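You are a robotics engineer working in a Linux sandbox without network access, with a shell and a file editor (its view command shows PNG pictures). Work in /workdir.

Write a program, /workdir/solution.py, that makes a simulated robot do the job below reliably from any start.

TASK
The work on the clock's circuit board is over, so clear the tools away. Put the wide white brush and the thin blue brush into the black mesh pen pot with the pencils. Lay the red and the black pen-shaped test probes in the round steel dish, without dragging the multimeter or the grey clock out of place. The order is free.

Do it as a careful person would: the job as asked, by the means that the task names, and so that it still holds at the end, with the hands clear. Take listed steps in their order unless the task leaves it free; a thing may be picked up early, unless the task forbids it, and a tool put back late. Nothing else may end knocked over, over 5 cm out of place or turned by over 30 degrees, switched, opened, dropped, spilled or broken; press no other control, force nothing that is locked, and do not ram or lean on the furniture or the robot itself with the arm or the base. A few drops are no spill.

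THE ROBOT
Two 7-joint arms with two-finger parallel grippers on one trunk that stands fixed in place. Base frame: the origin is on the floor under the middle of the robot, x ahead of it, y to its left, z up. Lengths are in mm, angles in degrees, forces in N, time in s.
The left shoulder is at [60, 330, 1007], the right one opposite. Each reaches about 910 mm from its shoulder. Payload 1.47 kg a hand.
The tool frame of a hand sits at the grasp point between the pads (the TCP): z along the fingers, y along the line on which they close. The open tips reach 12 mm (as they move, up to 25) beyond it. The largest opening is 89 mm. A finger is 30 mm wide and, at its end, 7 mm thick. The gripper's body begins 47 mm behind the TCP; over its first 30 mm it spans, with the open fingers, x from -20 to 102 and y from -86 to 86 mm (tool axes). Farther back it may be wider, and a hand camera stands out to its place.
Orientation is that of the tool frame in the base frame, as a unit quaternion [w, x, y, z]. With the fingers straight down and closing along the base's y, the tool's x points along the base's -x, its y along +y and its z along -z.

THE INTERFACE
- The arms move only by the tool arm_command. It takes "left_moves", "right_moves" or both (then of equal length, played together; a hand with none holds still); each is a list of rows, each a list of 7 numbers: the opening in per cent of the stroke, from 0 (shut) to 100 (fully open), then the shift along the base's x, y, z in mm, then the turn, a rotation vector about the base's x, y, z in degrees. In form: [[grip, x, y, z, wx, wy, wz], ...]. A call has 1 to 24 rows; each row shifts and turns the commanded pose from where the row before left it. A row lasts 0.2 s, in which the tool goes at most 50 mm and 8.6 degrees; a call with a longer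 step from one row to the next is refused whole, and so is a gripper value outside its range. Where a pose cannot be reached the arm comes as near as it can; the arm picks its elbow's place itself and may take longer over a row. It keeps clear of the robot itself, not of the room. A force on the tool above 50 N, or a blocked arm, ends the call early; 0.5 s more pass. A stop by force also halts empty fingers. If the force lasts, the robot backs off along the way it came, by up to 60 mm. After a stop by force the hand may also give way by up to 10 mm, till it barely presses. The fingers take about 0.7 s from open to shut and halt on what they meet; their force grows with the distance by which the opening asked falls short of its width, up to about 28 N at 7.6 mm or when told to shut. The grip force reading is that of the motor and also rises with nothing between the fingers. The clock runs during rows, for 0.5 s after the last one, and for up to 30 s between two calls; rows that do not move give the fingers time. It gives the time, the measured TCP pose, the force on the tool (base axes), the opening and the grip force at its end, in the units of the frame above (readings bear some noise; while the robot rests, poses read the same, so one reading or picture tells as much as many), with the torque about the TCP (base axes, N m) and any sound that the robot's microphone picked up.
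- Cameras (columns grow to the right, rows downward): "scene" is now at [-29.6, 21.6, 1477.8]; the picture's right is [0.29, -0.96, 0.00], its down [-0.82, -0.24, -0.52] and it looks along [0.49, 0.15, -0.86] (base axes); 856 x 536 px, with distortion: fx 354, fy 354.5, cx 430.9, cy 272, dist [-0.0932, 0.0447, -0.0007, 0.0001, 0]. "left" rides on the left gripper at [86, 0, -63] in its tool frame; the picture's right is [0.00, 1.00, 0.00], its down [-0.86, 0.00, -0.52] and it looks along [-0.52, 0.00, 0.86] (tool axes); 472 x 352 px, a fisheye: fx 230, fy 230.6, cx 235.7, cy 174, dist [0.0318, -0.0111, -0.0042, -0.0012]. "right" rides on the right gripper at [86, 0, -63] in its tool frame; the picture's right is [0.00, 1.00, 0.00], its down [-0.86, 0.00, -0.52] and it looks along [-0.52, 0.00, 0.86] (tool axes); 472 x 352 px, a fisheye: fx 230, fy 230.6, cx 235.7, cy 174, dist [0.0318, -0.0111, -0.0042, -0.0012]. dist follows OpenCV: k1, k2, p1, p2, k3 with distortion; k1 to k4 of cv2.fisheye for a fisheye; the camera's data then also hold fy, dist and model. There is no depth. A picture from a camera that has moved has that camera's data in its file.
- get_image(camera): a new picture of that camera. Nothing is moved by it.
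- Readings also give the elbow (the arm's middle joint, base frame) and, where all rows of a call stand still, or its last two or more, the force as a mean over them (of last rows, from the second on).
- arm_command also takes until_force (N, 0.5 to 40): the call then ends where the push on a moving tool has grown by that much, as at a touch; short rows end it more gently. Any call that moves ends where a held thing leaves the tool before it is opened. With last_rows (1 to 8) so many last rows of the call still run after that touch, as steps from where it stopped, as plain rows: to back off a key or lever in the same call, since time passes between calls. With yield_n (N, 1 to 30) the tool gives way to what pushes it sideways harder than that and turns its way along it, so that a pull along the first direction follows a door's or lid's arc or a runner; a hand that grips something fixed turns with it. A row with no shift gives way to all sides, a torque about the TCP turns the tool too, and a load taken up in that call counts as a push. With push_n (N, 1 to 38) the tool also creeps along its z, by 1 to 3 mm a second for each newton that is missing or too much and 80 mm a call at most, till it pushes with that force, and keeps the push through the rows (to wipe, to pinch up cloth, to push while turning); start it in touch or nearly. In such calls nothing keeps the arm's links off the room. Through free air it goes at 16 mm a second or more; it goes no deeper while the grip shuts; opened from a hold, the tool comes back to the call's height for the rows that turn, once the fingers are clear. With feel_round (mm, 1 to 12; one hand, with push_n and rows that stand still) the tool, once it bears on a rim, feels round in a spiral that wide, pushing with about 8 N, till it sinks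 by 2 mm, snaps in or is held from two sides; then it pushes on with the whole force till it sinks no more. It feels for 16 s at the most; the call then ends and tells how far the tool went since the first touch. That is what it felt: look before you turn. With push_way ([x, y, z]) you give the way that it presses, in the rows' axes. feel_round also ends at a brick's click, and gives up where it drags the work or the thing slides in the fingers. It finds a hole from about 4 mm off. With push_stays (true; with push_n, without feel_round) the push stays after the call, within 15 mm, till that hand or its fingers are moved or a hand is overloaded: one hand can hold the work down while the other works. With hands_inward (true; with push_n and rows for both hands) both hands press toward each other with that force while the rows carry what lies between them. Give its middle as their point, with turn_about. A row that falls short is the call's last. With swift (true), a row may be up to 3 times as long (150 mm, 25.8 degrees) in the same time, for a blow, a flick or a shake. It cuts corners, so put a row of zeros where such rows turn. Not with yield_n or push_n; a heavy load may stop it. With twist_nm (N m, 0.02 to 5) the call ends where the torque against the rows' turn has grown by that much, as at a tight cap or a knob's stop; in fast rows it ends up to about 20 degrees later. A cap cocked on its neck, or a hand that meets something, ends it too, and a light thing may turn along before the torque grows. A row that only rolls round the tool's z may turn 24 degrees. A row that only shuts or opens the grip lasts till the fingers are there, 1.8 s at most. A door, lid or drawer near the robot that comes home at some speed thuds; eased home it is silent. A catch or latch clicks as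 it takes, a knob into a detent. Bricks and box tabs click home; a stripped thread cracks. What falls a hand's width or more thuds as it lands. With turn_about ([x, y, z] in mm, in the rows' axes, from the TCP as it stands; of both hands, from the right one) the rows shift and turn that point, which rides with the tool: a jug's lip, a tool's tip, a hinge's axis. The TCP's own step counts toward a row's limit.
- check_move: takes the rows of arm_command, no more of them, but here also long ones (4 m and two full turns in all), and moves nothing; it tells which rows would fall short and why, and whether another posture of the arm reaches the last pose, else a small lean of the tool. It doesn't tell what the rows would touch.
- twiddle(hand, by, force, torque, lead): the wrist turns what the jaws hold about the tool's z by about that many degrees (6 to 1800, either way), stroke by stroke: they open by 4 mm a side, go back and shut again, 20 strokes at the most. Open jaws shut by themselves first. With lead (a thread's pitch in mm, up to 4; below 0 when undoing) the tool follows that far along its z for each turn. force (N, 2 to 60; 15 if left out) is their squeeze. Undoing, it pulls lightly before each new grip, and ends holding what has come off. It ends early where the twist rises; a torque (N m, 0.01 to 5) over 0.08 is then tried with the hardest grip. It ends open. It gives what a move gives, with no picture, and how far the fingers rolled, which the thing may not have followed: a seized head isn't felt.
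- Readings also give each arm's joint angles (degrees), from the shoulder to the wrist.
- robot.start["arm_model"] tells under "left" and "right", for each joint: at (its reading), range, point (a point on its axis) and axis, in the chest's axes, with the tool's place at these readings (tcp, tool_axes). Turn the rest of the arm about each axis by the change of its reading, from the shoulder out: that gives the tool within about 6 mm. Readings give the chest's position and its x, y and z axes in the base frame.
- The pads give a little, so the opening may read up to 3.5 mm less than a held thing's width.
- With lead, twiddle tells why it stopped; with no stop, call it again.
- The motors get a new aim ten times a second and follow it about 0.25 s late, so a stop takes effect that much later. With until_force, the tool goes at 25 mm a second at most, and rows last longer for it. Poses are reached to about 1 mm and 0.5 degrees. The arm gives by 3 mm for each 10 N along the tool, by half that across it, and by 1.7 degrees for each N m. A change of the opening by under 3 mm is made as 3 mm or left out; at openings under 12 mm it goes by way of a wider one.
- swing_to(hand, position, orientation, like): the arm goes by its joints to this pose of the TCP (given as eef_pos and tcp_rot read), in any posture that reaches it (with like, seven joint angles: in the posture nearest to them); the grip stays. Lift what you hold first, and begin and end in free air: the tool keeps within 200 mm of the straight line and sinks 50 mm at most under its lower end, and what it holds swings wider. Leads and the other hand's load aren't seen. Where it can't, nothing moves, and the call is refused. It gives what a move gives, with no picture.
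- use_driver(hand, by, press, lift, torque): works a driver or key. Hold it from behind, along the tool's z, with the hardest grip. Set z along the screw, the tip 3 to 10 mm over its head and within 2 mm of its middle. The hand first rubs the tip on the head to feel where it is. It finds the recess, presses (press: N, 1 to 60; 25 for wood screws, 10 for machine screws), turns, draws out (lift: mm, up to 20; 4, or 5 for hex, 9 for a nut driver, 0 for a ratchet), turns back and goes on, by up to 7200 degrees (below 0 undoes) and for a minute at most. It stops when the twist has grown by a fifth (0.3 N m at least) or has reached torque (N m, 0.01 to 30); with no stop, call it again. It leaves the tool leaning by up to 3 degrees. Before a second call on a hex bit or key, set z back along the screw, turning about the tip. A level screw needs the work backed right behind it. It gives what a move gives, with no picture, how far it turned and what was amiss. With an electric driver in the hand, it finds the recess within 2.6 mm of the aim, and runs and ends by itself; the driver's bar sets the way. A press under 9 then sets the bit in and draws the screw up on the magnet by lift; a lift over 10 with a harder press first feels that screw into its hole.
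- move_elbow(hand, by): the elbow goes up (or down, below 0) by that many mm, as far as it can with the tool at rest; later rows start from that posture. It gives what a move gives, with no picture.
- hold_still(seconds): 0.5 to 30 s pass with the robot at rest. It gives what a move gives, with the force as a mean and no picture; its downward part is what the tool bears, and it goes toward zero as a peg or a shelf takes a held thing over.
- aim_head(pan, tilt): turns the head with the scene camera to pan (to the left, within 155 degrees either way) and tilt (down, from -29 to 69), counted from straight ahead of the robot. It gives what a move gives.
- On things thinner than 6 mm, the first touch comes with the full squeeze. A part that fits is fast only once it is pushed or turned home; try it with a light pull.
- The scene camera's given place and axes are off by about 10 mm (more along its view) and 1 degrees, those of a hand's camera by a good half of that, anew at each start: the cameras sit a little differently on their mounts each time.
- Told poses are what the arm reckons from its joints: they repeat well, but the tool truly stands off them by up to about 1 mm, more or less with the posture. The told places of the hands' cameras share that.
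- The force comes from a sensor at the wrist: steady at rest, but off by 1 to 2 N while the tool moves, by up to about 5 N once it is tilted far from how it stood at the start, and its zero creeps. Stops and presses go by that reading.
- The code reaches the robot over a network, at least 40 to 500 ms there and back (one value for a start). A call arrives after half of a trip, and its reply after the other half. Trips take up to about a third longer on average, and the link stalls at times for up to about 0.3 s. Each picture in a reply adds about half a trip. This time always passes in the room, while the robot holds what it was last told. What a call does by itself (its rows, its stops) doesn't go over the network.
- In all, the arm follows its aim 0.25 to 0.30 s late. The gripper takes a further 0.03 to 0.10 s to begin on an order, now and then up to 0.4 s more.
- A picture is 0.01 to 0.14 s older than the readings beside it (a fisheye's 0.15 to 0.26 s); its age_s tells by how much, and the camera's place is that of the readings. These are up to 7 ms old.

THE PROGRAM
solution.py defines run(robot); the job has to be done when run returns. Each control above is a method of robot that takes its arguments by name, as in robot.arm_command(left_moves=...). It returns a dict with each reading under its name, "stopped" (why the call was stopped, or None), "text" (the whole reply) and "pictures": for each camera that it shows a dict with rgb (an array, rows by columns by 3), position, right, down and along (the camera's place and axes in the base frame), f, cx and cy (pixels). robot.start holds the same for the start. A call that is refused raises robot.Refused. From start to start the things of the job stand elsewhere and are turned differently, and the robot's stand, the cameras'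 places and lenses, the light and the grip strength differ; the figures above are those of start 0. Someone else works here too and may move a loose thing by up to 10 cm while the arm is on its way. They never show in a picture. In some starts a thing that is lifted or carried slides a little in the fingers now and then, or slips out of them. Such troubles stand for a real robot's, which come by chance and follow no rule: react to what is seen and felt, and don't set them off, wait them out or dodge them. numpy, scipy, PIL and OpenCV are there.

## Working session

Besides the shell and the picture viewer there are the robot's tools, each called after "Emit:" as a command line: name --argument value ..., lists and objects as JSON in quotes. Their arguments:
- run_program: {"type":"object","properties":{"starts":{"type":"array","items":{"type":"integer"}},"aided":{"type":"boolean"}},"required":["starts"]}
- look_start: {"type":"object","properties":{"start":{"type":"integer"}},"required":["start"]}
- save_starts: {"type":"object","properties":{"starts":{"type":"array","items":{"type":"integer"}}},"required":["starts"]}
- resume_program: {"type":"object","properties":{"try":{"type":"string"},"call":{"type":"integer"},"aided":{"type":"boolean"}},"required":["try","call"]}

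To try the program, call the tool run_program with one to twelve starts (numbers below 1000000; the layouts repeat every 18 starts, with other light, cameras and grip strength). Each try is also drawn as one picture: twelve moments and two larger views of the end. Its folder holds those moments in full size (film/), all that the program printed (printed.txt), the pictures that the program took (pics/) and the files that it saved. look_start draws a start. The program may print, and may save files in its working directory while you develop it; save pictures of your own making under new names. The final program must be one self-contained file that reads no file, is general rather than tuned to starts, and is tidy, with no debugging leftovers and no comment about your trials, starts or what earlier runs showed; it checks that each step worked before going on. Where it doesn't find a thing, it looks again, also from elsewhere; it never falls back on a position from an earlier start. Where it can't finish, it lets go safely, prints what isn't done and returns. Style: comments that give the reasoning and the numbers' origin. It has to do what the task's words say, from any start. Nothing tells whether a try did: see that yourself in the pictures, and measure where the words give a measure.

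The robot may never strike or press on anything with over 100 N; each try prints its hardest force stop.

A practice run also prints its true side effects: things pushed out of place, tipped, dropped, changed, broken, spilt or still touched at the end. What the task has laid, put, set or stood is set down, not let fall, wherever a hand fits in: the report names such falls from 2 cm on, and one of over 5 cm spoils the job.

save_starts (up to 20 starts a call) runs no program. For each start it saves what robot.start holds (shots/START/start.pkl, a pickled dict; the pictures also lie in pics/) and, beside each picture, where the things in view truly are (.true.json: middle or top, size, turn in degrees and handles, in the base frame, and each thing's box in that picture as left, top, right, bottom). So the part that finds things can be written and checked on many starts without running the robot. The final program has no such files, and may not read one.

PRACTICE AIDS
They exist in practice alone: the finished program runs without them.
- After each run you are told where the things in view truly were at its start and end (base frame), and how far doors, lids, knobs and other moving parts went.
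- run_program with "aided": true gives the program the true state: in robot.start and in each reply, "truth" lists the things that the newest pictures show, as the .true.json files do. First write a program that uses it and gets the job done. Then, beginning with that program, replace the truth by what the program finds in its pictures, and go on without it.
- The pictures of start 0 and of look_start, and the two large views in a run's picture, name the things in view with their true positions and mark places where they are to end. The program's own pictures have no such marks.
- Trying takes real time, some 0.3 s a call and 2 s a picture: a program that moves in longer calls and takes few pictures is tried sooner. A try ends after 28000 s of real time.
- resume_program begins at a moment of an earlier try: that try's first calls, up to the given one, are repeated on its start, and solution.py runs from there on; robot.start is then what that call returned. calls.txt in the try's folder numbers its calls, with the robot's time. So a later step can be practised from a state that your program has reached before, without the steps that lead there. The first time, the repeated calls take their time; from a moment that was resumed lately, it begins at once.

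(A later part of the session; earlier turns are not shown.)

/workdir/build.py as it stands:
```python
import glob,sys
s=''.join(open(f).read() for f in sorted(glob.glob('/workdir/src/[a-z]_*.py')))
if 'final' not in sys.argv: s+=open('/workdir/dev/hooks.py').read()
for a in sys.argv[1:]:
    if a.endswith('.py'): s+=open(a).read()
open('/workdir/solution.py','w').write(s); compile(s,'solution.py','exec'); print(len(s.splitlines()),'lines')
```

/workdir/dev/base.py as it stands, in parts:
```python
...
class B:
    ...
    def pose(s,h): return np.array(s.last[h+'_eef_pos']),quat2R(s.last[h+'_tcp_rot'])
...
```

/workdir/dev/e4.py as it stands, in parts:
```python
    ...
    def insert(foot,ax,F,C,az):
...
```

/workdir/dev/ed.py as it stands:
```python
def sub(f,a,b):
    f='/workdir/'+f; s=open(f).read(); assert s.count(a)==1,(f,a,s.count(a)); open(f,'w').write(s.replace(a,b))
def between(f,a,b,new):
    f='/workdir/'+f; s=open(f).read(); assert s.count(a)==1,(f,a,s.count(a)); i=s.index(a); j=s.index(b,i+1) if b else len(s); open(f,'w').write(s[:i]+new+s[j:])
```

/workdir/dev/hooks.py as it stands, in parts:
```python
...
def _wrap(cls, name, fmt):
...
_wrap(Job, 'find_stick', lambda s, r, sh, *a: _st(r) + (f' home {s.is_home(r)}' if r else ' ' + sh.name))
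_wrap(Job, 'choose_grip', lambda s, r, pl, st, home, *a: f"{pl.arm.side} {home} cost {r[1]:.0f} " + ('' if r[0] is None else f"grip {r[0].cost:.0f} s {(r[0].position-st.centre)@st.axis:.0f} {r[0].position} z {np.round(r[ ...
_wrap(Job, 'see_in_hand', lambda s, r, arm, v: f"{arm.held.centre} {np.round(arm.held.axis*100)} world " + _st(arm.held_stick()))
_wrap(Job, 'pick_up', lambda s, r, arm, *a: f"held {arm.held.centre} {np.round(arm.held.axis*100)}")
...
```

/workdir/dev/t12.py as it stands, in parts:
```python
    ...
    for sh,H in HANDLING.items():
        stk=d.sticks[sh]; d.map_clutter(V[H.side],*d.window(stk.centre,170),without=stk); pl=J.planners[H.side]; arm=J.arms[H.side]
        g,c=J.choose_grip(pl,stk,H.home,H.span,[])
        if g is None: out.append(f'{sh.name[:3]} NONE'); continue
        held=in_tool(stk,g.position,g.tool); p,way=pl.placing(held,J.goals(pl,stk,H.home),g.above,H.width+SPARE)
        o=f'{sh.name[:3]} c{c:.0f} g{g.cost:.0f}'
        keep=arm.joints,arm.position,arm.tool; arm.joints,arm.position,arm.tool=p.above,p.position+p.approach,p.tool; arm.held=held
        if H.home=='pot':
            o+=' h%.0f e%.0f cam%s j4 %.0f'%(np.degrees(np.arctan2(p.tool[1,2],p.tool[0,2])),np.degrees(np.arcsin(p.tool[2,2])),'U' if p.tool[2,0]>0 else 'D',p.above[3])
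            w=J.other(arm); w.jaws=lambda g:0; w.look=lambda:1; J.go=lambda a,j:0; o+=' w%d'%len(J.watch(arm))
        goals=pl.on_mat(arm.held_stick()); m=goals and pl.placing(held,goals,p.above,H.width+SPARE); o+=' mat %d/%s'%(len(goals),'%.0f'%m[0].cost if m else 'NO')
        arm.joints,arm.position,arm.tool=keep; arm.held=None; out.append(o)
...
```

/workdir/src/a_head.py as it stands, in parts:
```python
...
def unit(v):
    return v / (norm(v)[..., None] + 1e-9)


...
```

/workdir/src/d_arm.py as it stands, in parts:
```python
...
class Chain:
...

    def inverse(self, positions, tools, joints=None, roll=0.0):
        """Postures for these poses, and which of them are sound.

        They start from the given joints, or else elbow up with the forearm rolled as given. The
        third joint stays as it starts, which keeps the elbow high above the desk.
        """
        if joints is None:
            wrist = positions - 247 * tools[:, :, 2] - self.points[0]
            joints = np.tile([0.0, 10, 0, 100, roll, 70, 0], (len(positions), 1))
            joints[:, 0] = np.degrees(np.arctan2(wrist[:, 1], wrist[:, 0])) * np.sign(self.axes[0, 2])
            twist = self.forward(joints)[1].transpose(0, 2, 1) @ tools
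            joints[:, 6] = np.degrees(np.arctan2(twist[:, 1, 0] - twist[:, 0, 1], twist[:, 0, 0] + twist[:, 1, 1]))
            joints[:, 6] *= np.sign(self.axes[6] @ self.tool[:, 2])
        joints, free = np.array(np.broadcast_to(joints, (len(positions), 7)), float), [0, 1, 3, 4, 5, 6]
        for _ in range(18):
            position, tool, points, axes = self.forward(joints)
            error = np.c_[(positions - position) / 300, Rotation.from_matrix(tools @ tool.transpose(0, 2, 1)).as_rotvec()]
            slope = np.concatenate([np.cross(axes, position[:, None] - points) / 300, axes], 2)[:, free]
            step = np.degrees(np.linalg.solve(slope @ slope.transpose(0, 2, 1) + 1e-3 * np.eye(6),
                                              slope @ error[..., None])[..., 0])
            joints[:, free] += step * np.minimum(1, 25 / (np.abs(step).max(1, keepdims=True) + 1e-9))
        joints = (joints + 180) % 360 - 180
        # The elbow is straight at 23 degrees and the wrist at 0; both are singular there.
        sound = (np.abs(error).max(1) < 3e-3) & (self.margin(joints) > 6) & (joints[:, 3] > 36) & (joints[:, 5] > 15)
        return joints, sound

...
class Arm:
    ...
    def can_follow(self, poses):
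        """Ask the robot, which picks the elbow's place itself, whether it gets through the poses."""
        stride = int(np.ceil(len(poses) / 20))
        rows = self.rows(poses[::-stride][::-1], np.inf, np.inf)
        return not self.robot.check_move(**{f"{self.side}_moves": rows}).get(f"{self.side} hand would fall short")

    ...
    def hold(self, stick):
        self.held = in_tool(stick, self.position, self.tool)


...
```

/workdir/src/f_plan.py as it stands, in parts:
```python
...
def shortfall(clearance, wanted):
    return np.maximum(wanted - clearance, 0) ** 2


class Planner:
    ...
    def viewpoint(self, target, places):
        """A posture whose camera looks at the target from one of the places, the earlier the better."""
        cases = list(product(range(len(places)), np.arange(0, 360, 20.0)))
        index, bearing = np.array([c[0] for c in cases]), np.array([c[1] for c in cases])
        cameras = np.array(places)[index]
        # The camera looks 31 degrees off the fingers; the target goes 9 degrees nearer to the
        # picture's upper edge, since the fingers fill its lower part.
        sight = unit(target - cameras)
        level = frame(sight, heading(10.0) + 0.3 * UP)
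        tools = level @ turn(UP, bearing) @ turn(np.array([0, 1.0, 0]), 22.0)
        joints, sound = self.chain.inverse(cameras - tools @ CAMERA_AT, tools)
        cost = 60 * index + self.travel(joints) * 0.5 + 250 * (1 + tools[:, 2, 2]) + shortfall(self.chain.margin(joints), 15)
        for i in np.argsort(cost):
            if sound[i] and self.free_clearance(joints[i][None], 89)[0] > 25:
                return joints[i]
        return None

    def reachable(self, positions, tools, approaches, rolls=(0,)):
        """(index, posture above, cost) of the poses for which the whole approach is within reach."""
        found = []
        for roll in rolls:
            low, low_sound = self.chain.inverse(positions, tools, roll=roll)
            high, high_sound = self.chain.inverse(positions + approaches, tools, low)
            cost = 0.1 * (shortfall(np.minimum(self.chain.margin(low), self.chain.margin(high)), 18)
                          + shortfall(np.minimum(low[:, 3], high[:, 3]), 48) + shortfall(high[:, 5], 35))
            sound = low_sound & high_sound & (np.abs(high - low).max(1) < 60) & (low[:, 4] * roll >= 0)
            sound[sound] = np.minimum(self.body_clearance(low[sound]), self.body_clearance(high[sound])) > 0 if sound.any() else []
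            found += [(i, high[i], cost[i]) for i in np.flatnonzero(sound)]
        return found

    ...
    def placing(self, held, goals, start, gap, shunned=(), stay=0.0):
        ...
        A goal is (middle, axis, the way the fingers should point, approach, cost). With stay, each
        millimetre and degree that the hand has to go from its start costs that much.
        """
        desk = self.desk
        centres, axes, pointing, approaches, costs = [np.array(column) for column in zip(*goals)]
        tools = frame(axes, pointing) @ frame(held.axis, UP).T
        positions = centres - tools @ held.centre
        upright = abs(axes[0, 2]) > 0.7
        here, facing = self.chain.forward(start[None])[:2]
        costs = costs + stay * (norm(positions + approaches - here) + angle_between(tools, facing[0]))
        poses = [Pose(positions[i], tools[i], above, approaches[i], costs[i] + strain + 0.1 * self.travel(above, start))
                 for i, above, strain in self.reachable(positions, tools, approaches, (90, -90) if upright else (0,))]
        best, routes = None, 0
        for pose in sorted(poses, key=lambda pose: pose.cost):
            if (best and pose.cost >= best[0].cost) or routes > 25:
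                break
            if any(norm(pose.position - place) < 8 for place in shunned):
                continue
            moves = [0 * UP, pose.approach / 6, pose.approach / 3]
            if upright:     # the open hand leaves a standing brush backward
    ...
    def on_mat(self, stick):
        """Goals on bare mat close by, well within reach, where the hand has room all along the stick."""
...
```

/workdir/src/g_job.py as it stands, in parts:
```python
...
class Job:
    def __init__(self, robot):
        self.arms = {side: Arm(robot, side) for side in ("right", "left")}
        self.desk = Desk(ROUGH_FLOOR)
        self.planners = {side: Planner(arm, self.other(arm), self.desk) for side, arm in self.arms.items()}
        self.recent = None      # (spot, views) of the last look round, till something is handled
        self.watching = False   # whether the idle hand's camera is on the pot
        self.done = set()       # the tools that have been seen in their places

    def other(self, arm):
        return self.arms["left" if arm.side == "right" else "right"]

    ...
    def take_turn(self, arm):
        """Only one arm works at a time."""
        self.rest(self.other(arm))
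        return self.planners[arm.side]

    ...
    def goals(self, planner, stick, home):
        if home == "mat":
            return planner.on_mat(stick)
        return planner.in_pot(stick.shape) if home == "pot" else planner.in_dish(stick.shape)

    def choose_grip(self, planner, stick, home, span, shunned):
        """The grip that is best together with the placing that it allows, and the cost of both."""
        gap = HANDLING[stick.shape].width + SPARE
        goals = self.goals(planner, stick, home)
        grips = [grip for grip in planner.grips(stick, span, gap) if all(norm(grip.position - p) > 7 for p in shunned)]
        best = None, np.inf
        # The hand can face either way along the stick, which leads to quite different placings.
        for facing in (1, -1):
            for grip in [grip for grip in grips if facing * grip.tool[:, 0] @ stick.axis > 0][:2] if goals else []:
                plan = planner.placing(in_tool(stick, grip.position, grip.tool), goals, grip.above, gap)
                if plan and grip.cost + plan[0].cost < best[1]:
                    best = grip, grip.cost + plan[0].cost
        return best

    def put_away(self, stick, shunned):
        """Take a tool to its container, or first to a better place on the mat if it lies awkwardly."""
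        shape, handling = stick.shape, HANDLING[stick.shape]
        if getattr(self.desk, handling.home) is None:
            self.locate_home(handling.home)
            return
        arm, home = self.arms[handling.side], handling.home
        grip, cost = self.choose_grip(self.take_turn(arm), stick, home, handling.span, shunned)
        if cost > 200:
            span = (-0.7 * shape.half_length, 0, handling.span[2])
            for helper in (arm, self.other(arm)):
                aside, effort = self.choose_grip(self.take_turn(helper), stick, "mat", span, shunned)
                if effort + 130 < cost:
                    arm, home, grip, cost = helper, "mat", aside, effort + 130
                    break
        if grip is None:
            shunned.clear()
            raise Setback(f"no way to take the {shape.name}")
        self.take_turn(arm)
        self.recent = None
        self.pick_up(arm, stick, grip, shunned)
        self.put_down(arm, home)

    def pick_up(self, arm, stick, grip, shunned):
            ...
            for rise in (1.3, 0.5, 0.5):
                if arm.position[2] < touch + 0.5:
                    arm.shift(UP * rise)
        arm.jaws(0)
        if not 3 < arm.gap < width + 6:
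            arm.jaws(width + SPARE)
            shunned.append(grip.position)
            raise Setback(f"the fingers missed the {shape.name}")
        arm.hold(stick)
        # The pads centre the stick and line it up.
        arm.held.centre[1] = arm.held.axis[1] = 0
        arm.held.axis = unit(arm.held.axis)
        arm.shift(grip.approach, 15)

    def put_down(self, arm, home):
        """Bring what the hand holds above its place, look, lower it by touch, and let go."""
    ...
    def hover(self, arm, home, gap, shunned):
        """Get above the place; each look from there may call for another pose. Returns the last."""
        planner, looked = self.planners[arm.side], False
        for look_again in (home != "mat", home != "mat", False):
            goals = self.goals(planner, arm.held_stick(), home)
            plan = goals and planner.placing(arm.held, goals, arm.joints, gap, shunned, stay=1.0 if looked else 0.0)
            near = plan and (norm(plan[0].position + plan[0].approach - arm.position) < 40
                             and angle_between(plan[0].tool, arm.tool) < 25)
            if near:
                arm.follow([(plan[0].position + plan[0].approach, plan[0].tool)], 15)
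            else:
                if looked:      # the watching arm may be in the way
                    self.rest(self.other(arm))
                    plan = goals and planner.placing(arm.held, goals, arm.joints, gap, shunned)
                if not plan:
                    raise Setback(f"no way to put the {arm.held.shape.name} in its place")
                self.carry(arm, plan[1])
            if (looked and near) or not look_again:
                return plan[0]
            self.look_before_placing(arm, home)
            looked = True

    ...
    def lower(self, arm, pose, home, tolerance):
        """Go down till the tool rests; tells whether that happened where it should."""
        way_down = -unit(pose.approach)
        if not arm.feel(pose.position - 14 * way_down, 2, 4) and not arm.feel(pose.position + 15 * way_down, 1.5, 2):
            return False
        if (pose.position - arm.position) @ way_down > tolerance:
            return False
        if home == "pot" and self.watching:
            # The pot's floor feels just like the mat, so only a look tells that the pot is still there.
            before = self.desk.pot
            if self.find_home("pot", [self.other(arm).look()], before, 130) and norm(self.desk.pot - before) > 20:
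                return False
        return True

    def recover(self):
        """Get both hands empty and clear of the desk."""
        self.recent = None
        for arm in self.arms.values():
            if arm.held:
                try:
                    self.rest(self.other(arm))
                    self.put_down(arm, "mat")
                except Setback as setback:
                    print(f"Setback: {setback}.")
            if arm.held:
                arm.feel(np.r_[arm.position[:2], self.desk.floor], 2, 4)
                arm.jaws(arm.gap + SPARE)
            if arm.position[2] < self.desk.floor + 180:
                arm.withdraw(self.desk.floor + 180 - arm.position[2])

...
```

```bash
cd /workdir && grep -h "choose_grip right" runs/009_start[13456]/log.txt | cut -c1-170 | head -24; python - <<'E'
import sys; sys.path.insert(0,'dev')
from ed import *
sub('src/d_arm.py','def inverse(self, positions, tools, joints=None, roll=0.0):','def inverse(self, positions, tools, joints=None, bend=(0, 70)):')
sub('src/d_arm.py','''or else elbow up with the forearm rolled as given. The''','''or else elbow up with the wrist bent as given. The''')
sub('src/d_arm.py','[0.0, 10, 0, 100, roll, 70, 0]','[0.0, 10, 0, 100, *bend, 0]')
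sub('src/d_arm.py','(joints[:, 5] > 15)','(np.abs(joints[:, 5]) > 15)')
sub('src/f_plan.py','approaches, rolls=(0,)):','approaches, bends=((0, 70),)):')
sub('src/f_plan.py','''        for roll in rolls:
            low, low_sound = self.chain.inverse(positions, tools, roll=roll)''','''        for bend in bends:
            low, low_sound = self.chain.inverse(positions, tools, bend=bend)''')
sub('src/f_plan.py','shortfall(high[:, 5], 35))','shortfall(np.abs(high[:, 5]), 35))')
sub('src/f_plan.py','''(low[:, 4] * roll >= 0)''','''(low[:, 4] * bend[0] >= 0)
            sound &= (low[:, 5] * bend[1] > 0) & (high[:, 5] * bend[1] > 0)''')
sub('src/f_plan.py','''approaches, (90, -90) if upright else (0,))]''','''approaches, bends)]''')
sub('src/f_plan.py','''        here, facing =''','''        # A level hand is had with the forearm rolled either way, or with the wrist bent back.
        bends = ((90, 70), (-90, 70), (0, -70)) if upright else ((0, 70),)
        here, facing =''')
sub('src/f_plan.py','if sound[i] and self.free','if sound[i] and joints[i, 5] > 0 and self.free')
sub('dev/t12.py',"j4 %.0f'%","q %s'%")
sub('dev/t12.py',"p.above[3])","np.int32(p.above[3:]))")
sub('dev/t12.py',"        stk=d.sticks[sh];","        if H.home=='dish': continue\n        stk=d.sticks[sh];")
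sub('dev/t12.py',"        goals=pl.on_mat","        #goals=pl.on_mat")
E
cd dev; time (python t12.py 0 1 2 3 4 5 6 7 8 > /tmp/o1 2>&1 & python t12.py 9 10 11 12 13 14 15 16 17 > /tmp/o2 2>&1; wait); cat /tmp/o1 /tmp/o2
```

```text
  253 choose_grip right pot cost 23 grip 0 s 50 [637.2 -86.  778.3] z [   0.    0. -100.] x [100.   0.   0.] q [22 36  0 83  0 60 22] (4s)
  341 choose_grip right pot cost 92 grip 9 s 48 [579.8 114.3 780.8] z [ 20.  -3. -98.] x [ 97. -15.  20.] q [ 43  42   0  74 -11  56  57] (4s)
  451 choose_grip right pot cost 68 grip 0 s 44 [ 679.3 -194.1  778.3] z [   0.    0. -100.] x [ 50. -87.   0.] q [12 37  0 81  0 61 72] (3s)
  520 choose_grip right pot cost 39 grip 25 s 64 [ 551.5 -172.9  779.8] z [  0.  14. -99.] x [ -0. -99. -14.] q [ 15  14   0 117  10  46  98] (4s)
  637 choose_grip right pot cost 101 grip 22 s 47 [632.7 112.4 781.7] z [ 16.   5. -99.] x [-98.  14. -15.] q [  38   51    0   59   -4   60 -131] (3s)
  258 choose_grip right pot cost 22 grip 0 s 54 [693.3 -35.3 778. ] z [   0.    0. -100.] x [100.   0.   0.] q [24 55  0 50  0 74 24] (3s)
  360 choose_grip right pot cost 164 grip 92 s 48 [629.6 159.9 787.2] z [ 39.  18. -90.] x [ 92. -17.  36.] q [ 42  45   0  74 -12  35  58] (3s)
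  277 choose_grip right pot cost 20 grip 1 s 49 [ 670.8 -213.3  779.1] z [   7.   -1. -100.] x [ 99. -14.   7.] q [11 32  0 90 -1 53 20] (3s)
  419 choose_grip right pot cost 88 grip 18 s 46 [581.8 162.9 779.3] z [   9.   -1. -100.] x [-98.  15.  -9.] q [  44   58    0   45   -4   73 -125] (3s)
  273 choose_grip right pot cost 13 grip 0 s 54 [685.5 -30.1 777.3] z [   0.    0. -100.] x [-99.  11.   0.] q [  25   53    0   53    0   72 -148] (2s)
  319 choose_grip right pot cost 14 grip 0 s 50 [679.7 -25.9 777.3] z [   0.    0. -100.] x [ 99. -11.   0.] q [26 52  0 55  0 71 32] (2s)
  386 choose_grip right pot cost 16 grip 0 s 54 [671.2 -30.8 777.3] z [   0.    0. -100.] x [87. 50.  0.] q [26 49  0 61  0 69 -3] (1s)
  455 choose_grip right pot cost 16 grip 0 s 54 [672.3 -31.5 777.3] z [   0.    0. -100.] x [87. 50.  0.] q [25 49  0 61  0 69 -3] (1s)
  500 choose_grip right pot cost 7 grip 0 s 50 [ 697.3 -211.   916.8] z [ 68. -55. -48.] x [-37.  30. -88.] q [ 23  19   0 103 -76  53 -68] (4s)
  548 choose_grip right pot cost 193 grip 28 s 50 [627.7 162.3 784.8] z [ 46.   6. -88.] x [ 88. -17.  45.] q [ 44  47   0  71 -25  40  69] (3s)
  696 choose_grip right pot cost inf  (1s)
  696 choose_grip right mat cost inf  (1s)
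  738 choose_grip right pot cost inf  (1s)
  738 choose_grip right mat cost inf  (1s)
  760 choose_grip right pot cost 4 grip 0 s 54 [ 697.4 -222.1  920.8] z [ 36. -80. -48.] x [ 20. -44.  88.] q [ 28  35   0  78 -62  82 112] (6s)
  810 choose_grip right pot cost 58 grip 0 s 44 [583.4 -59.6 777.3] z [   0.    0. -100.] x [100.   3.   0.] q [27 28  0 95  0 55 25] (2s)
0 [ 535. -165.] blu c27 g4 h60 e-1 camU q [ 137  101   78 -131] w2 | whi c71 g16 h-10 e-4 camD q [ 150 -115   62  -38] w1
1 [ 550. -164.] blu c28 g0 h-0 e3 camD q [ 163 -144   56  -15] w2 | whi c234 g22 h30 e-1 camD q [154 147  50  27] w2
2 [ 522. -202.] blu c184 g120 h-50 e0 camD q [114 -82  98 -54] w1 | whi c113 g1 h-0 e1 camD q [ 166 -140   52  -23] w2
3 [ 639. -107.] blu c125 g113 h21 e-15 camU q [131 -11 -40  10] w2 | whi c108 g49 h-20 e-4 camU q [ 91  77 -71 -48] w1
4 [ 583. -136.] blu c28 g0 h0 e3 camD q [ 148 -132   64  -35] w2 | whi c271 g153 h59 e-6 camU q [ 141  108   63 -142] w2
5 [ 529. -117.] blu c33 g9 h60 e-1 camU q [ 138  107   72 -131] w2 | whi c234 g145 h-30 e0 camU q [128 -92  88 136] w1
6 [ 668. -188.] blu c31 g0 h-20 e8 camU q [ 128 -120   76  144] w1 | whi c238 g154 h-20 e2 camD q [ 134 -123   65  -32] w1
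7 [ 456. -245.] blu c27 g0 h-10 e-2 camU q [ 164 -112   65  128] w2 | whi c81 g10 h80 e0 camU q [ 140   73  104 -141] w2
8 [ 537. -195.] blu c189 g165 h30 e-3 camU q [ 152  134   49 -141] w2 | whi c139 g12 h-50 e4 camU q [119 -85 100 136] w1
9 [ 540. -183.] blu NONE | whi c72 g21 h60 e-1 camU q [ 148  107   73 -144] w2
10 [582. -80.] blu NONE | whi c201 g144 h-10 e1 camU q [ 134 -114   69  141] w1
11 [ 658. -258.] blu c28 g0 h-11 e4 camD q [ 149 -152   58   -8] w1 | whi c208 g86 h-40 e8 camD q [ 117 -110   82  -40] w1
12 [ 530. -193.] blu NONE | whi c78 g15 h60 e0 camU q [ 143  100   81 -139] w2
13 [ 677. -200.] blu c66 g33 h-20 e3 camU q [ 118 -122   66  137] w1 | whi c257 g151 h-10 e2 camD q [ 136 -142   56  -22] w1
14 [622. -96.] blu c20 g0 h0 e-3 camD q [ 137 -143   46  -18] w1 | whi c207 g134 h0 e5 camD q [ 132 -135   63  -30] w1
15 [ 485. -176.] blu c144 g106 h80 e1 camU q [ 145   82   96 -146] w2 | whi c176 g38 h-40 e5 camU q [131 -86  99 138] w1
16 [ 585. -134.] blu c44 g28 h-11 e-5 camD q [ 129 -119   53  -47] w1 | whi c89 g17 h-10 e-3 camU q [ 135 -117   62  136] w1
17 [ 600. -217.] blu NONE | whi c131 g58 h-20 e0 camU q [ 142 -117   68  143] w1
real	1m34.513s
user	2m47.600s
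sys	0m4.670s
```

```bash
cd /workdir && python - <<'E'
import sys; sys.path.insert(0,'dev')
from ed import *
sub('src/d_arm.py','def inverse(self, positions, tools, joints=None, bend=(0, 70)):','def inverse(self, positions, tools, joints=None, roll=0.0):')
sub('src/d_arm.py','''or else elbow up with the wrist bent as given. The''','''or else elbow up with the forearm rolled as given. The''')
sub('src/d_arm.py','[0.0, 10, 0, 100, *bend, 0]','[0.0, 10, 0, 100, roll, 70, 0]')
sub('src/d_arm.py','(np.abs(joints[:, 5]) > 15)','(joints[:, 5] > 15)')
sub('src/f_plan.py','approaches, bends=((0, 70),)):','approaches, rolls=(0,)):')
sub('src/f_plan.py','''        for bend in bends:
            low, low_sound = self.chain.inverse(positions, tools, bend=bend)''','''        for roll in rolls:
            low, low_sound = self.chain.inverse(positions, tools, roll=roll)''')
sub('src/f_plan.py','shortfall(np.abs(high[:, 5]), 35))','shortfall(high[:, 5], 35))')
sub('src/f_plan.py','''(low[:, 4] * bend[0] >= 0)
            sound &= (low[:, 5] * bend[1] > 0) & (high[:, 5] * bend[1] > 0)''','''(low[:, 4] * roll >= 0)''')
sub('src/f_plan.py','''approaches, bends)]''','''approaches, rolls)]''')
sub('src/f_plan.py','''        # A level hand is had with the forearm rolled either way, or with the wrist bent back.
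        bends = ((90, 70), (-90, 70), (0, -70)) if upright else ((0, 70),)
''','''        rolls = (90, -90) if upright else (0,)      # a level hand needs the forearm rolled, either way
''')
sub('src/f_plan.py','if sound[i] and joints[i, 5] > 0 and self.free','if sound[i] and self.free')

sub('src/g_job.py','''        if home == "mat":
            return planner.on_mat(stick)
''','''        if home == "mat":
            return planner.on_mat(stick)
        if home == "back":
            return [self.origin] + planner.on_mat(stick)
''')
between('src/g_job.py','''        if cost > 200:''','''        if grip is None:
            shunned.clear''','''        cost = grip.cost if grip else np.inf
        if cost > 160:
            span = (-0.7 * shape.half_length, 0, handling.span[2])
            for helper in (arm, self.other(arm)):
                aside = self.choose_grip(self.take_turn(helper), stick, "mat", span, shunned)
                if aside and aside.cost + 130 < cost:
                    arm, home, grip = helper, "mat", aside
                    break
''')
sub('src/g_job.py','grip, cost = self.choose_grip(self.take_turn(arm)','grip = self.choose_grip(self.take_turn(arm)')
sub('src/g_job.py','''the placing that it allows, and the cost of both."""''','''the placing that it allows, or None."""''')
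sub('src/g_job.py','''                    best = grip, grip.cost + plan[0].cost
        return best''','''                    best = grip, grip.cost + plan[0].cost
        return best[0]''')
sub('src/g_job.py','''        arm.hold(stick)
        # The pads''','''        self.origin = stick.centre, stick.axis, arm.tool[:, 2], grip.approach, 0.0
        arm.hold(stick)
        # The pads''')
sub('src/g_job.py','self.put_down(arm, "mat")','self.put_down(arm, "back")')
sub('src/g_job.py','''for look_again in (home != "mat", home != "mat", False):''','''for look_again in (home in ("pot", "dish"),) * 2 + (False,):''')
sub('src/g_job.py','''        self.watching = False ''','''        self.origin = None      # where the tool in the hand lay, as a goal for putting it back
        self.watching = False ''')
sub('src/g_job.py','''        way_down = -unit(pose.approach)
''','''        way_down = -unit(pose.approach)
        if not arm.can_follow([(pose.position, pose.tool)]):
            return False
''')
between('dev/hooks.py',"_wrap(Job, 'choose_grip'","_wrap(Job, 'see_in_hand'",'''_wrap(Job, 'choose_grip', lambda s, r, pl, st, home, *a: f"{pl.arm.side} {home} " + ('NONE' if r is None else f"grip {r.cost:.0f} s {(r.position-st.centre)@st.axis:.0f} {r.position} z {np.round(r.tool[:,2]*100)} x {np.round(r.tool[:,0]*100)} q {np.int32(r.above)}"))
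''')
sub('dev/t12.py',"g,c=J.choose_grip(pl,stk,H.home,H.span,[])","g=J.choose_grip(pl,stk,H.home,H.span,[])")
sub('dev/t12.py',"c{c:.0f} g","p{p.cost:.0f} g")
E
python build.py; cd dev; python t12.py 0
```

```text
1596 lines
0 [ 535. -165.] blu p23 g4 h60 e-1 camU q [ 137  101   78 -131] w2 | whi p54 g16 h-10 e-4 camD q [ 150 -115   62  -38] w1
```

Emit:
run_program --starts '[7,8,9,10]' --aided true

```text
start 7: the program ran to its end; ended at 669 s after 319 calls; force stops 0; side effects: none; picture: runs/010_start7/film.png
truly, at the start (base frame, mm): flat brush middle [579.0, 107.0, 774.0], turned 171.0 degrees; pen pot middle [456.0, -245.0, 802.0], turned 48.0 degrees; fine brush middle [621.0, -137.0, 756.0], turned -77.0 degrees; test probe middle [557.0, 271.0, 759.0], turned -88.0 degrees; steel parts dish middle [530.0, 460.0, 774.0], turned -90.0 degrees; test probe middle [606.0, 350.0, 759.0], turned -89.0 degrees; multimeter middle [471.0, 302.0, 766.0], turned -18.0 degrees; alarm clock middle [605.0, 196.0, 772.0], turned -95.0 degrees; test lead plug middle [463.0, 250.0, 787.0], turned -18.0 degrees; test lead plug middle [467.0, 263.0, 787.0], turned -18.0 degrees; range dial middle [470.0, 298.0, 783.0], turned to 135.0 degrees (shut 0.0, open 270.0); short pencil middle [461.0, -233.0, 823.0], turned 48.0 degrees; short pencil middle [451.0, -257.0, 823.0], turned 48.0 degrees; computer mouse middle [547.0, 11.0, 773.0], turned -91.0 degrees; menu mouse button middle [585.0, -6.0, 775.0], slid to -0.0 (shut 0.0, open 1.0); ribbon cable middle [567.0, 196.0, 777.0], its own corners [[564.0, 204.0, 762.0], [564.0, 187.0, 762.0], [577.0, 188.0, 788.0], [578.0, 205.0, 788.0]], 53% lying open
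truly, at the end (base frame, mm): flat brush middle [431.0, -261.0, 844.0], turned -84.0 degrees; pen pot middle [453.0, -246.0, 802.0], turned 46.0 degrees; fine brush middle [461.0, -220.0, 833.0], turned 14.0 degrees; test probe middle [519.0, 468.0, 779.0], turned 50.0 degrees; steel parts dish middle [530.0, 460.0, 774.0], turned -90.0 degrees; test probe middle [539.0, 455.0, 775.0], turned 50.0 degrees; multimeter middle [471.0, 302.0, 766.0], turned -18.0 degrees; alarm clock middle [605.0, 196.0, 772.0], turned -95.0 degrees; short pencil middle [449.0, -258.0, 822.0], turned 35.0 degrees; short pencil middle [461.0, -236.0, 822.0], turned 61.0 degrees; range dial middle [470.0, 298.0, 783.0], turned to 135.0 degrees (shut 0.0, open 270.0); test lead plug middle [467.0, 263.0, 787.0], turned -18.0 degrees; test lead plug middle [462.0, 250.0, 787.0], turned -18.0 degrees; test lead middle [439.0, 263.0, 723.0]; plastic jug middle [634.0, -413.0, 818.0], turned -10.0 degrees; test lead middle [414.0, 342.0, 683.0]
truly, parts that move: range dial turns from 0 (shut) to 270 (open) degrees: 135 at the start, 135 to 135 on the way, 135 at the end; menu mouse button slides from 0 (shut) to 1 (open) mm: -0 at the start, -0 to -0 on the way, -0 at the end; keypad enter key slides from 0 (shut) to 4 (open) mm: -0 at the start, -0 to -0 on the way, -0 at the end; main mouse button slides from 0 (shut) to 1 (open) mm: -0 at the start, -0 to -0 on the way, -0 at the end; keypad period key slides from 0 (shut) to 4 (open) mm: -0 at the start, -0 to -0 on the way, -0 at the end; keypad three key slides from 0 (shut) to 4 (open) mm: -0 at the start, -0 to -0 on the way, -0 at the end; scroll wheel turns from 0 (shut) to 360 (open) degrees: -0 at the start, -0 to -0 on the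 way, -0 at the end; keypad plus key slides from 0 (shut) to 4 (open) mm: -0 at the start, -0 to -0 on the way, -0 at the end
275 Setback: the red probe slipped out of the fingers.
427 Setback: the fingers missed the blue brush.
512 Setback: the blue brush slipped out of the fingers.

start 8: the program ran to its end; ended at 1175 s after 542 calls; force stops 1, the hardest at 50 N; side effects: none; picture: runs/010_start8/film.png
truly, at the start (base frame, mm): flat brush middle [629.0, 106.0, 774.0], turned 171.0 degrees; pen pot middle [535.0, -195.0, 802.0], turned -12.0 degrees; fine brush middle [467.0, -143.0, 756.0], turned 89.0 degrees; test probe middle [607.0, 271.0, 759.0], turned -88.0 degrees; steel parts dish middle [580.0, 460.0, 774.0], turned -90.0 degrees; test probe middle [744.0, 452.0, 758.0], turned -179.0 degrees; multimeter middle [510.0, 299.0, 766.0], turned -50.0 degrees; alarm clock middle [655.0, 196.0, 772.0], turned -95.0 degrees; test lead plug middle [476.0, 259.0, 787.0], turned -50.0 degrees; test lead plug middle [486.0, 268.0, 787.0], turned -50.0 degrees; short pencil middle [548.0, -193.0, 823.0], turned -12.0 degrees; short pencil middle [522.0, -197.0, 823.0], turned -12.0 degrees; range dial middle [507.0, 296.0, 783.0], turned to 135.0 degrees (shut 0.0, open 270.0); menu mouse button middle [635.0, -6.0, 775.0], slid to -0.0 (shut 0.0, open 1.0); computer mouse middle [597.0, 11.0, 773.0], turned -91.0 degrees; main mouse button middle [636.0, 26.0, 775.0], slid to -0.0 (shut 0.0, open 1.0)
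truly, at the end (base frame, mm): flat brush middle [555.0, -218.0, 836.0], turned -10.0 degrees; pen pot middle [547.0, -203.0, 802.0], turned -14.0 degrees; fine brush middle [553.0, -182.0, 830.0], turned 85.0 degrees; test probe middle [577.0, 474.0, 775.0], turned 32.0 degrees; steel parts dish middle [579.0, 460.0, 774.0], turned -91.0 degrees; test probe middle [612.0, 462.0, 785.0], turned 48.0 degrees; multimeter middle [510.0, 299.0, 766.0], turned -50.0 degrees; alarm clock middle [655.0, 196.0, 772.0], turned -95.0 degrees; short pencil middle [536.0, -204.0, 822.0], turned -15.0 degrees; test lead plug middle [486.0, 268.0, 787.0], turned -50.0 degrees; test lead plug middle [476.0, 259.0, 787.0], turned -50.0 degrees; range dial middle [507.0, 296.0, 783.0], turned to 135.0 degrees (shut 0.0, open 270.0); short pencil middle [558.0, -203.0, 822.0], turned 3.0 degrees; test lead middle [502.0, 338.0, 755.0]; test lead middle [534.0, 378.0, 760.0]; travel adaptor middle [499.0, 686.0, 798.0], turned -90.0 degrees
truly, parts that move: range dial turns from 0 (shut) to 270 (open) degrees: 135 at the start, 135 to 135 on the way, 135 at the end; menu mouse button slides from 0 (shut) to 1 (open) mm: -0 at the start, -0 to -0 on the way, -0 at the end; main mouse button slides from 0 (shut) to 1 (open) mm: -0 at the start, -0 to -0 on the way, -0 at the end; keypad enter key slides from 0 (shut) to 4 (open) mm: -0 at the start, -0 to -0 on the way, -0 at the end; keypad period key slides from 0 (shut) to 4 (open) mm: -0 at the start, -0 to -0 on the way, -0 at the end; keypad three key slides from 0 (shut) to 4 (open) mm: -0 at the start, -0 to -0 on the way, -0 at the end; scroll wheel turns from 0 (shut) to 360 (open) degrees: -0 at the start, -0 to -0 on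 the way, -0 at the end; keypad plus key slides from 0 (shut) to 4 (open) mm: -0 at the start, -0 to -0 on the way, -0 at the end
235 Setback: the black probe is not where it was.
271 Setback: the black probe is not where it was.
306 Setback: the black probe is not where it was.
343 Setback: the black probe is not where it was.
379 Setback: the black probe is not where it was.
415 Setback: the black probe is not where it was.
456 Setback: the black probe is not where it was.
492 Setback: the black probe is not where it was.
646 Setback: the blue brush slipped out of the fingers.
695 Setback: the fingers missed the blue brush.
744 Setback: the fingers missed the blue brush.
794 Setback: the fingers missed the blue brush.
845 Setback: the fingers missed the blue brush.
896 Setback: the blue brush slipped out of the fingers.
1175 Not done: the black probe is not in the dish.

start 9: the program ran to its end; ended at 603 s after 313 calls; force stops 0; side effects: none; picture: runs/010_start9/film.png
truly, at the start (base frame, mm): flat brush middle [629.0, 106.0, 774.0], turned 171.0 degrees; pen pot middle [540.0, -181.0, 802.0], turned 113.0 degrees; fine brush middle [630.0, -171.0, 756.0], turned -103.0 degrees; test probe middle [607.0, 271.0, 759.0], turned -88.0 degrees; steel parts dish middle [544.0, 444.0, 774.0], turned 9.0 degrees; test probe middle [656.0, 350.0, 759.0], turned -89.0 degrees; multimeter middle [531.0, 279.0, 766.0], turned -5.0 degrees; alarm clock middle [655.0, 196.0, 772.0], turned -95.0 degrees; short pencil middle [531.0, -172.0, 823.0], turned 113.0 degrees; short pencil middle [549.0, -191.0, 823.0], turned 113.0 degrees; test lead plug middle [536.0, 240.0, 787.0], turned -5.0 degrees; test lead plug middle [535.0, 226.0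, 787.0], turned -5.0 degrees; range dial middle [531.0, 275.0, 783.0], turned to 135.0 degrees (shut 0.0, open 270.0); computer mouse middle [597.0, 11.0, 773.0], turned -91.0 degrees; menu mouse button middle [635.0, -6.0, 775.0], slid to -0.0 (shut 0.0, open 1.0); test lead middle [509.0, 245.0, 734.0]
truly, at the end (base frame, mm): flat brush middle [527.0, -171.0, 836.0], turned 94.0 degrees; pen pot middle [541.0, -181.0, 802.0], turned 113.0 degrees; fine brush middle [539.0, -196.0, 826.0], turned -75.0 degrees; test probe middle [545.0, 459.0, 775.0], turned 4.0 degrees; steel parts dish middle [543.0, 445.0, 774.0], turned 10.0 degrees; test probe middle [546.0, 431.0, 775.0], turned 2.0 degrees; multimeter middle [531.0, 279.0, 766.0], turned -5.0 degrees; alarm clock middle [655.0, 196.0, 772.0], turned -95.0 degrees; short pencil middle [551.0, -190.0, 822.0], turned 105.0 degrees; short pencil middle [537.0, -170.0, 822.0], turned 109.0 degrees; range dial middle [531.0, 275.0, 783.0], turned to 135.0 degrees (shut 0.0, open 270.0); test lead plug middle [536.0, 240.0, 787.0], turned -5.0 degrees; test lead plug middle [535.0, 226.0, 787.0], turned -5.0 degrees; test lead middle [479.0, 246.0, 741.0]; test lead middle [453.0, 336.0, 675.0]; travel adaptor middle [499.0, 686.0, 798.0], turned -90.0 degrees
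truly, parts that move: range dial turns from 0 (shut) to 270 (open) degrees: 135 at the start, 135 to 135 on the way, 135 at the end; menu mouse button slides from 0 (shut) to 1 (open) mm: -0 at the start, -0 to -0 on the way, -0 at the end; main mouse button slides from 0 (shut) to 1 (open) mm: -0 at the start, -0 to -0 on the way, -0 at the end; keypad enter key slides from 0 (shut) to 4 (open) mm: -0 at the start, -0 to -0 on the way, -0 at the end; keypad period key slides from 0 (shut) to 4 (open) mm: -0 at the start, -0 to -0 on the way, -0 at the end; keypad three key slides from 0 (shut) to 4 (open) mm: -0 at the start, -0 to -0 on the way, -0 at the end; scroll wheel turns from 0 (shut) to 360 (open) degrees: -0 at the start, -0 to -0 on the way, -0 at the end; keypad plus key slides from 0 (shut) to 4 (open) mm: -0 at the start, -0 to -0 on the way, -0 at the end
374 Setback: the fingers missed the blue brush.

start 10: the program ran to its end; ended at 1480 s after 688 calls; force stops 2, the hardest at 50 N; side effects: none; picture: runs/010_start10/film.png
truly, at the start (base frame, mm): flat brush middle [629.0, 156.0, 774.0], turned 171.0 degrees; pen pot middle [582.0, -79.0, 802.0], turned -132.0 degrees; fine brush middle [490.0, -42.0, 756.0], turned -91.0 degrees; test probe middle [607.0, 321.0, 759.0], turned -88.0 degrees; steel parts dish middle [580.0, 510.0, 774.0], turned -90.0 degrees; test probe middle [730.0, 588.0, 759.0], turned 103.0 degrees; multimeter middle [513.0, 358.0, 769.0], turned 89.0 degrees; alarm clock middle [655.0, 246.0, 772.0], turned -95.0 degrees; short pencil middle [577.0, -91.0, 823.0], turned -132.0 degrees; short pencil middle [587.0, -67.0, 823.0], turned -132.0 degrees; range dial middle [517.0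, 359.0, 786.0], turned to 135.0 degrees (shut 0.0, open 270.0); computer mouse middle [597.0, 61.0, 773.0], turned -91.0 degrees; test lead plug middle [551.0, 367.0, 791.0], turned 89.0 degrees; test lead plug middle [565.0, 367.0, 791.0], turned 89.0 degrees; menu mouse button middle [635.0, 44.0, 775.0], slid to -0.0 (shut 0.0, open 1.0); main mouse button middle [636.0, 76.0, 775.0], slid to -0.0 (shut 0.0, open 1.0)
truly, at the end (base frame, mm): flat brush middle [569.0, -62.0, 846.0], turned 8.0 degrees; pen pot middle [582.0, -79.0, 802.0], turned -132.0 degrees; fine brush middle [504.0, -42.0, 756.0], turned -95.0 degrees; test probe middle [607.0, 321.0, 759.0], turned -88.0 degrees; steel parts dish middle [580.0, 510.0, 774.0], turned -90.0 degrees; test probe middle [590.0, 499.0, 774.0], turned 30.0 degrees; multimeter middle [522.0, 372.0, 769.0], turned 89.0 degrees; alarm clock middle [657.0, 246.0, 772.0], turned -96.0 degrees; range dial middle [526.0, 372.0, 786.0], turned to 135.0 degrees (shut 0.0, open 270.0); test lead plug middle [560.0, 380.0, 791.0], turned 89.0 degrees; test lead plug middle [574.0, 380.0, 791.0], turned 89.0 degrees; test lead middle [517.0, 369.0, 753.0]; test lead middle [484.0, 393.0, 702.0]; ribbon cable middle [618.0, 246.0, 777.0], its own corners [[614.0, 255.0, 762.0], [614.0, 238.0, 762.0], [629.0, 238.0, 788.0], [630.0, 255.0, 788.0]], 53% lying open; short pencil middle [577.0, -91.0, 823.0], turned -132.0 degrees; plastic jug middle [684.0, -363.0, 818.0], turned -10.0 degrees
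truly, parts that move: range dial turns from 0 (shut) to 270 (open) degrees: 135 at the start, 135 to 135 on the way, 135 at the end; menu mouse button slides from 0 (shut) to 1 (open) mm: -0 at the start, -0 to -0 on the way, -0 at the end; main mouse button slides from 0 (shut) to 1 (open) mm: -0 at the start, -0 to -0 on the way, -0 at the end; keypad enter key slides from 0 (shut) to 4 (open) mm: -0 at the start, -0 to -0 on the way, -0 at the end; keypad period key slides from 0 (shut) to 4 (open) mm: -0 at the start, -0 to -0 on the way, -0 at the end; keypad three key slides from 0 (shut) to 4 (open) mm: -0 at the start, -0 to -0 on the way, -0 at the end; scroll wheel turns from 0 (shut) to 360 (open) degrees: -0 at the start, -0 to -0 on the way, -0 at the end; keypad plus key slides from 0 (shut) to 4 (open) mm: -0 at the start, -0 to -0 on the way, -0 at the end
220 Setback: something is in the way to the red probe.
284 Setback: something is in the way to the red probe.
342 Setback: something is in the way to the red probe.
423 Setback: something is in the way to the red probe.
488 Setback: something is in the way to the red probe.
552 Setback: something is in the way to the red probe.
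669 Setback: something is in the way to the red probe.
783 Setback: something is in the way to the red probe.
884 Setback: no way to take the red probe.
952 Setback: the fingers missed the blue brush.
998 Setback: the fingers missed the blue brush.
1048 Setback: the fingers missed the blue brush.
1099 Setback: the fingers missed the blue brush.
1149 Setback: the fingers missed the blue brush.
1200 Setback: the fingers missed the blue brush.
1250 Setback: the blue brush slipped out of the fingers.
1299 Setback: the fingers missed the blue brush.
1350 Setback: the fingers missed the blue brush.
1480 Not done: the red probe is not in the dish.
1480 Not done: the blue brush is not in the pot.
```

```bash
cd /workdir && ls && wc -l src/*.py && ls runs | tail -30
```

```text
build.py
dev
mont.py
pics
runs
shots
show.py
solution.py
src
start0
tab.py
v
  156 src/a_head.py
  195 src/b_view.py
  220 src/c_find.py
  170 src/d_arm.py
   92 src/e_desk.py
  241 src/f_plan.py
  441 src/g_job.py
 1515 total
004_start1
004_start5
005_start0
005_start2
005_start3
005_start4
005_start6
005_start7
005_start8
005_start9
006_start10
006_start11
006_start12
006_start13
006_start14
006_start15
006_start16
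006_start17
007_start0
008_start0
009_start1
009_start2
009_start3
009_start4
009_start5
009_start6
010_start10
010_start7
010_start8
010_start9
```

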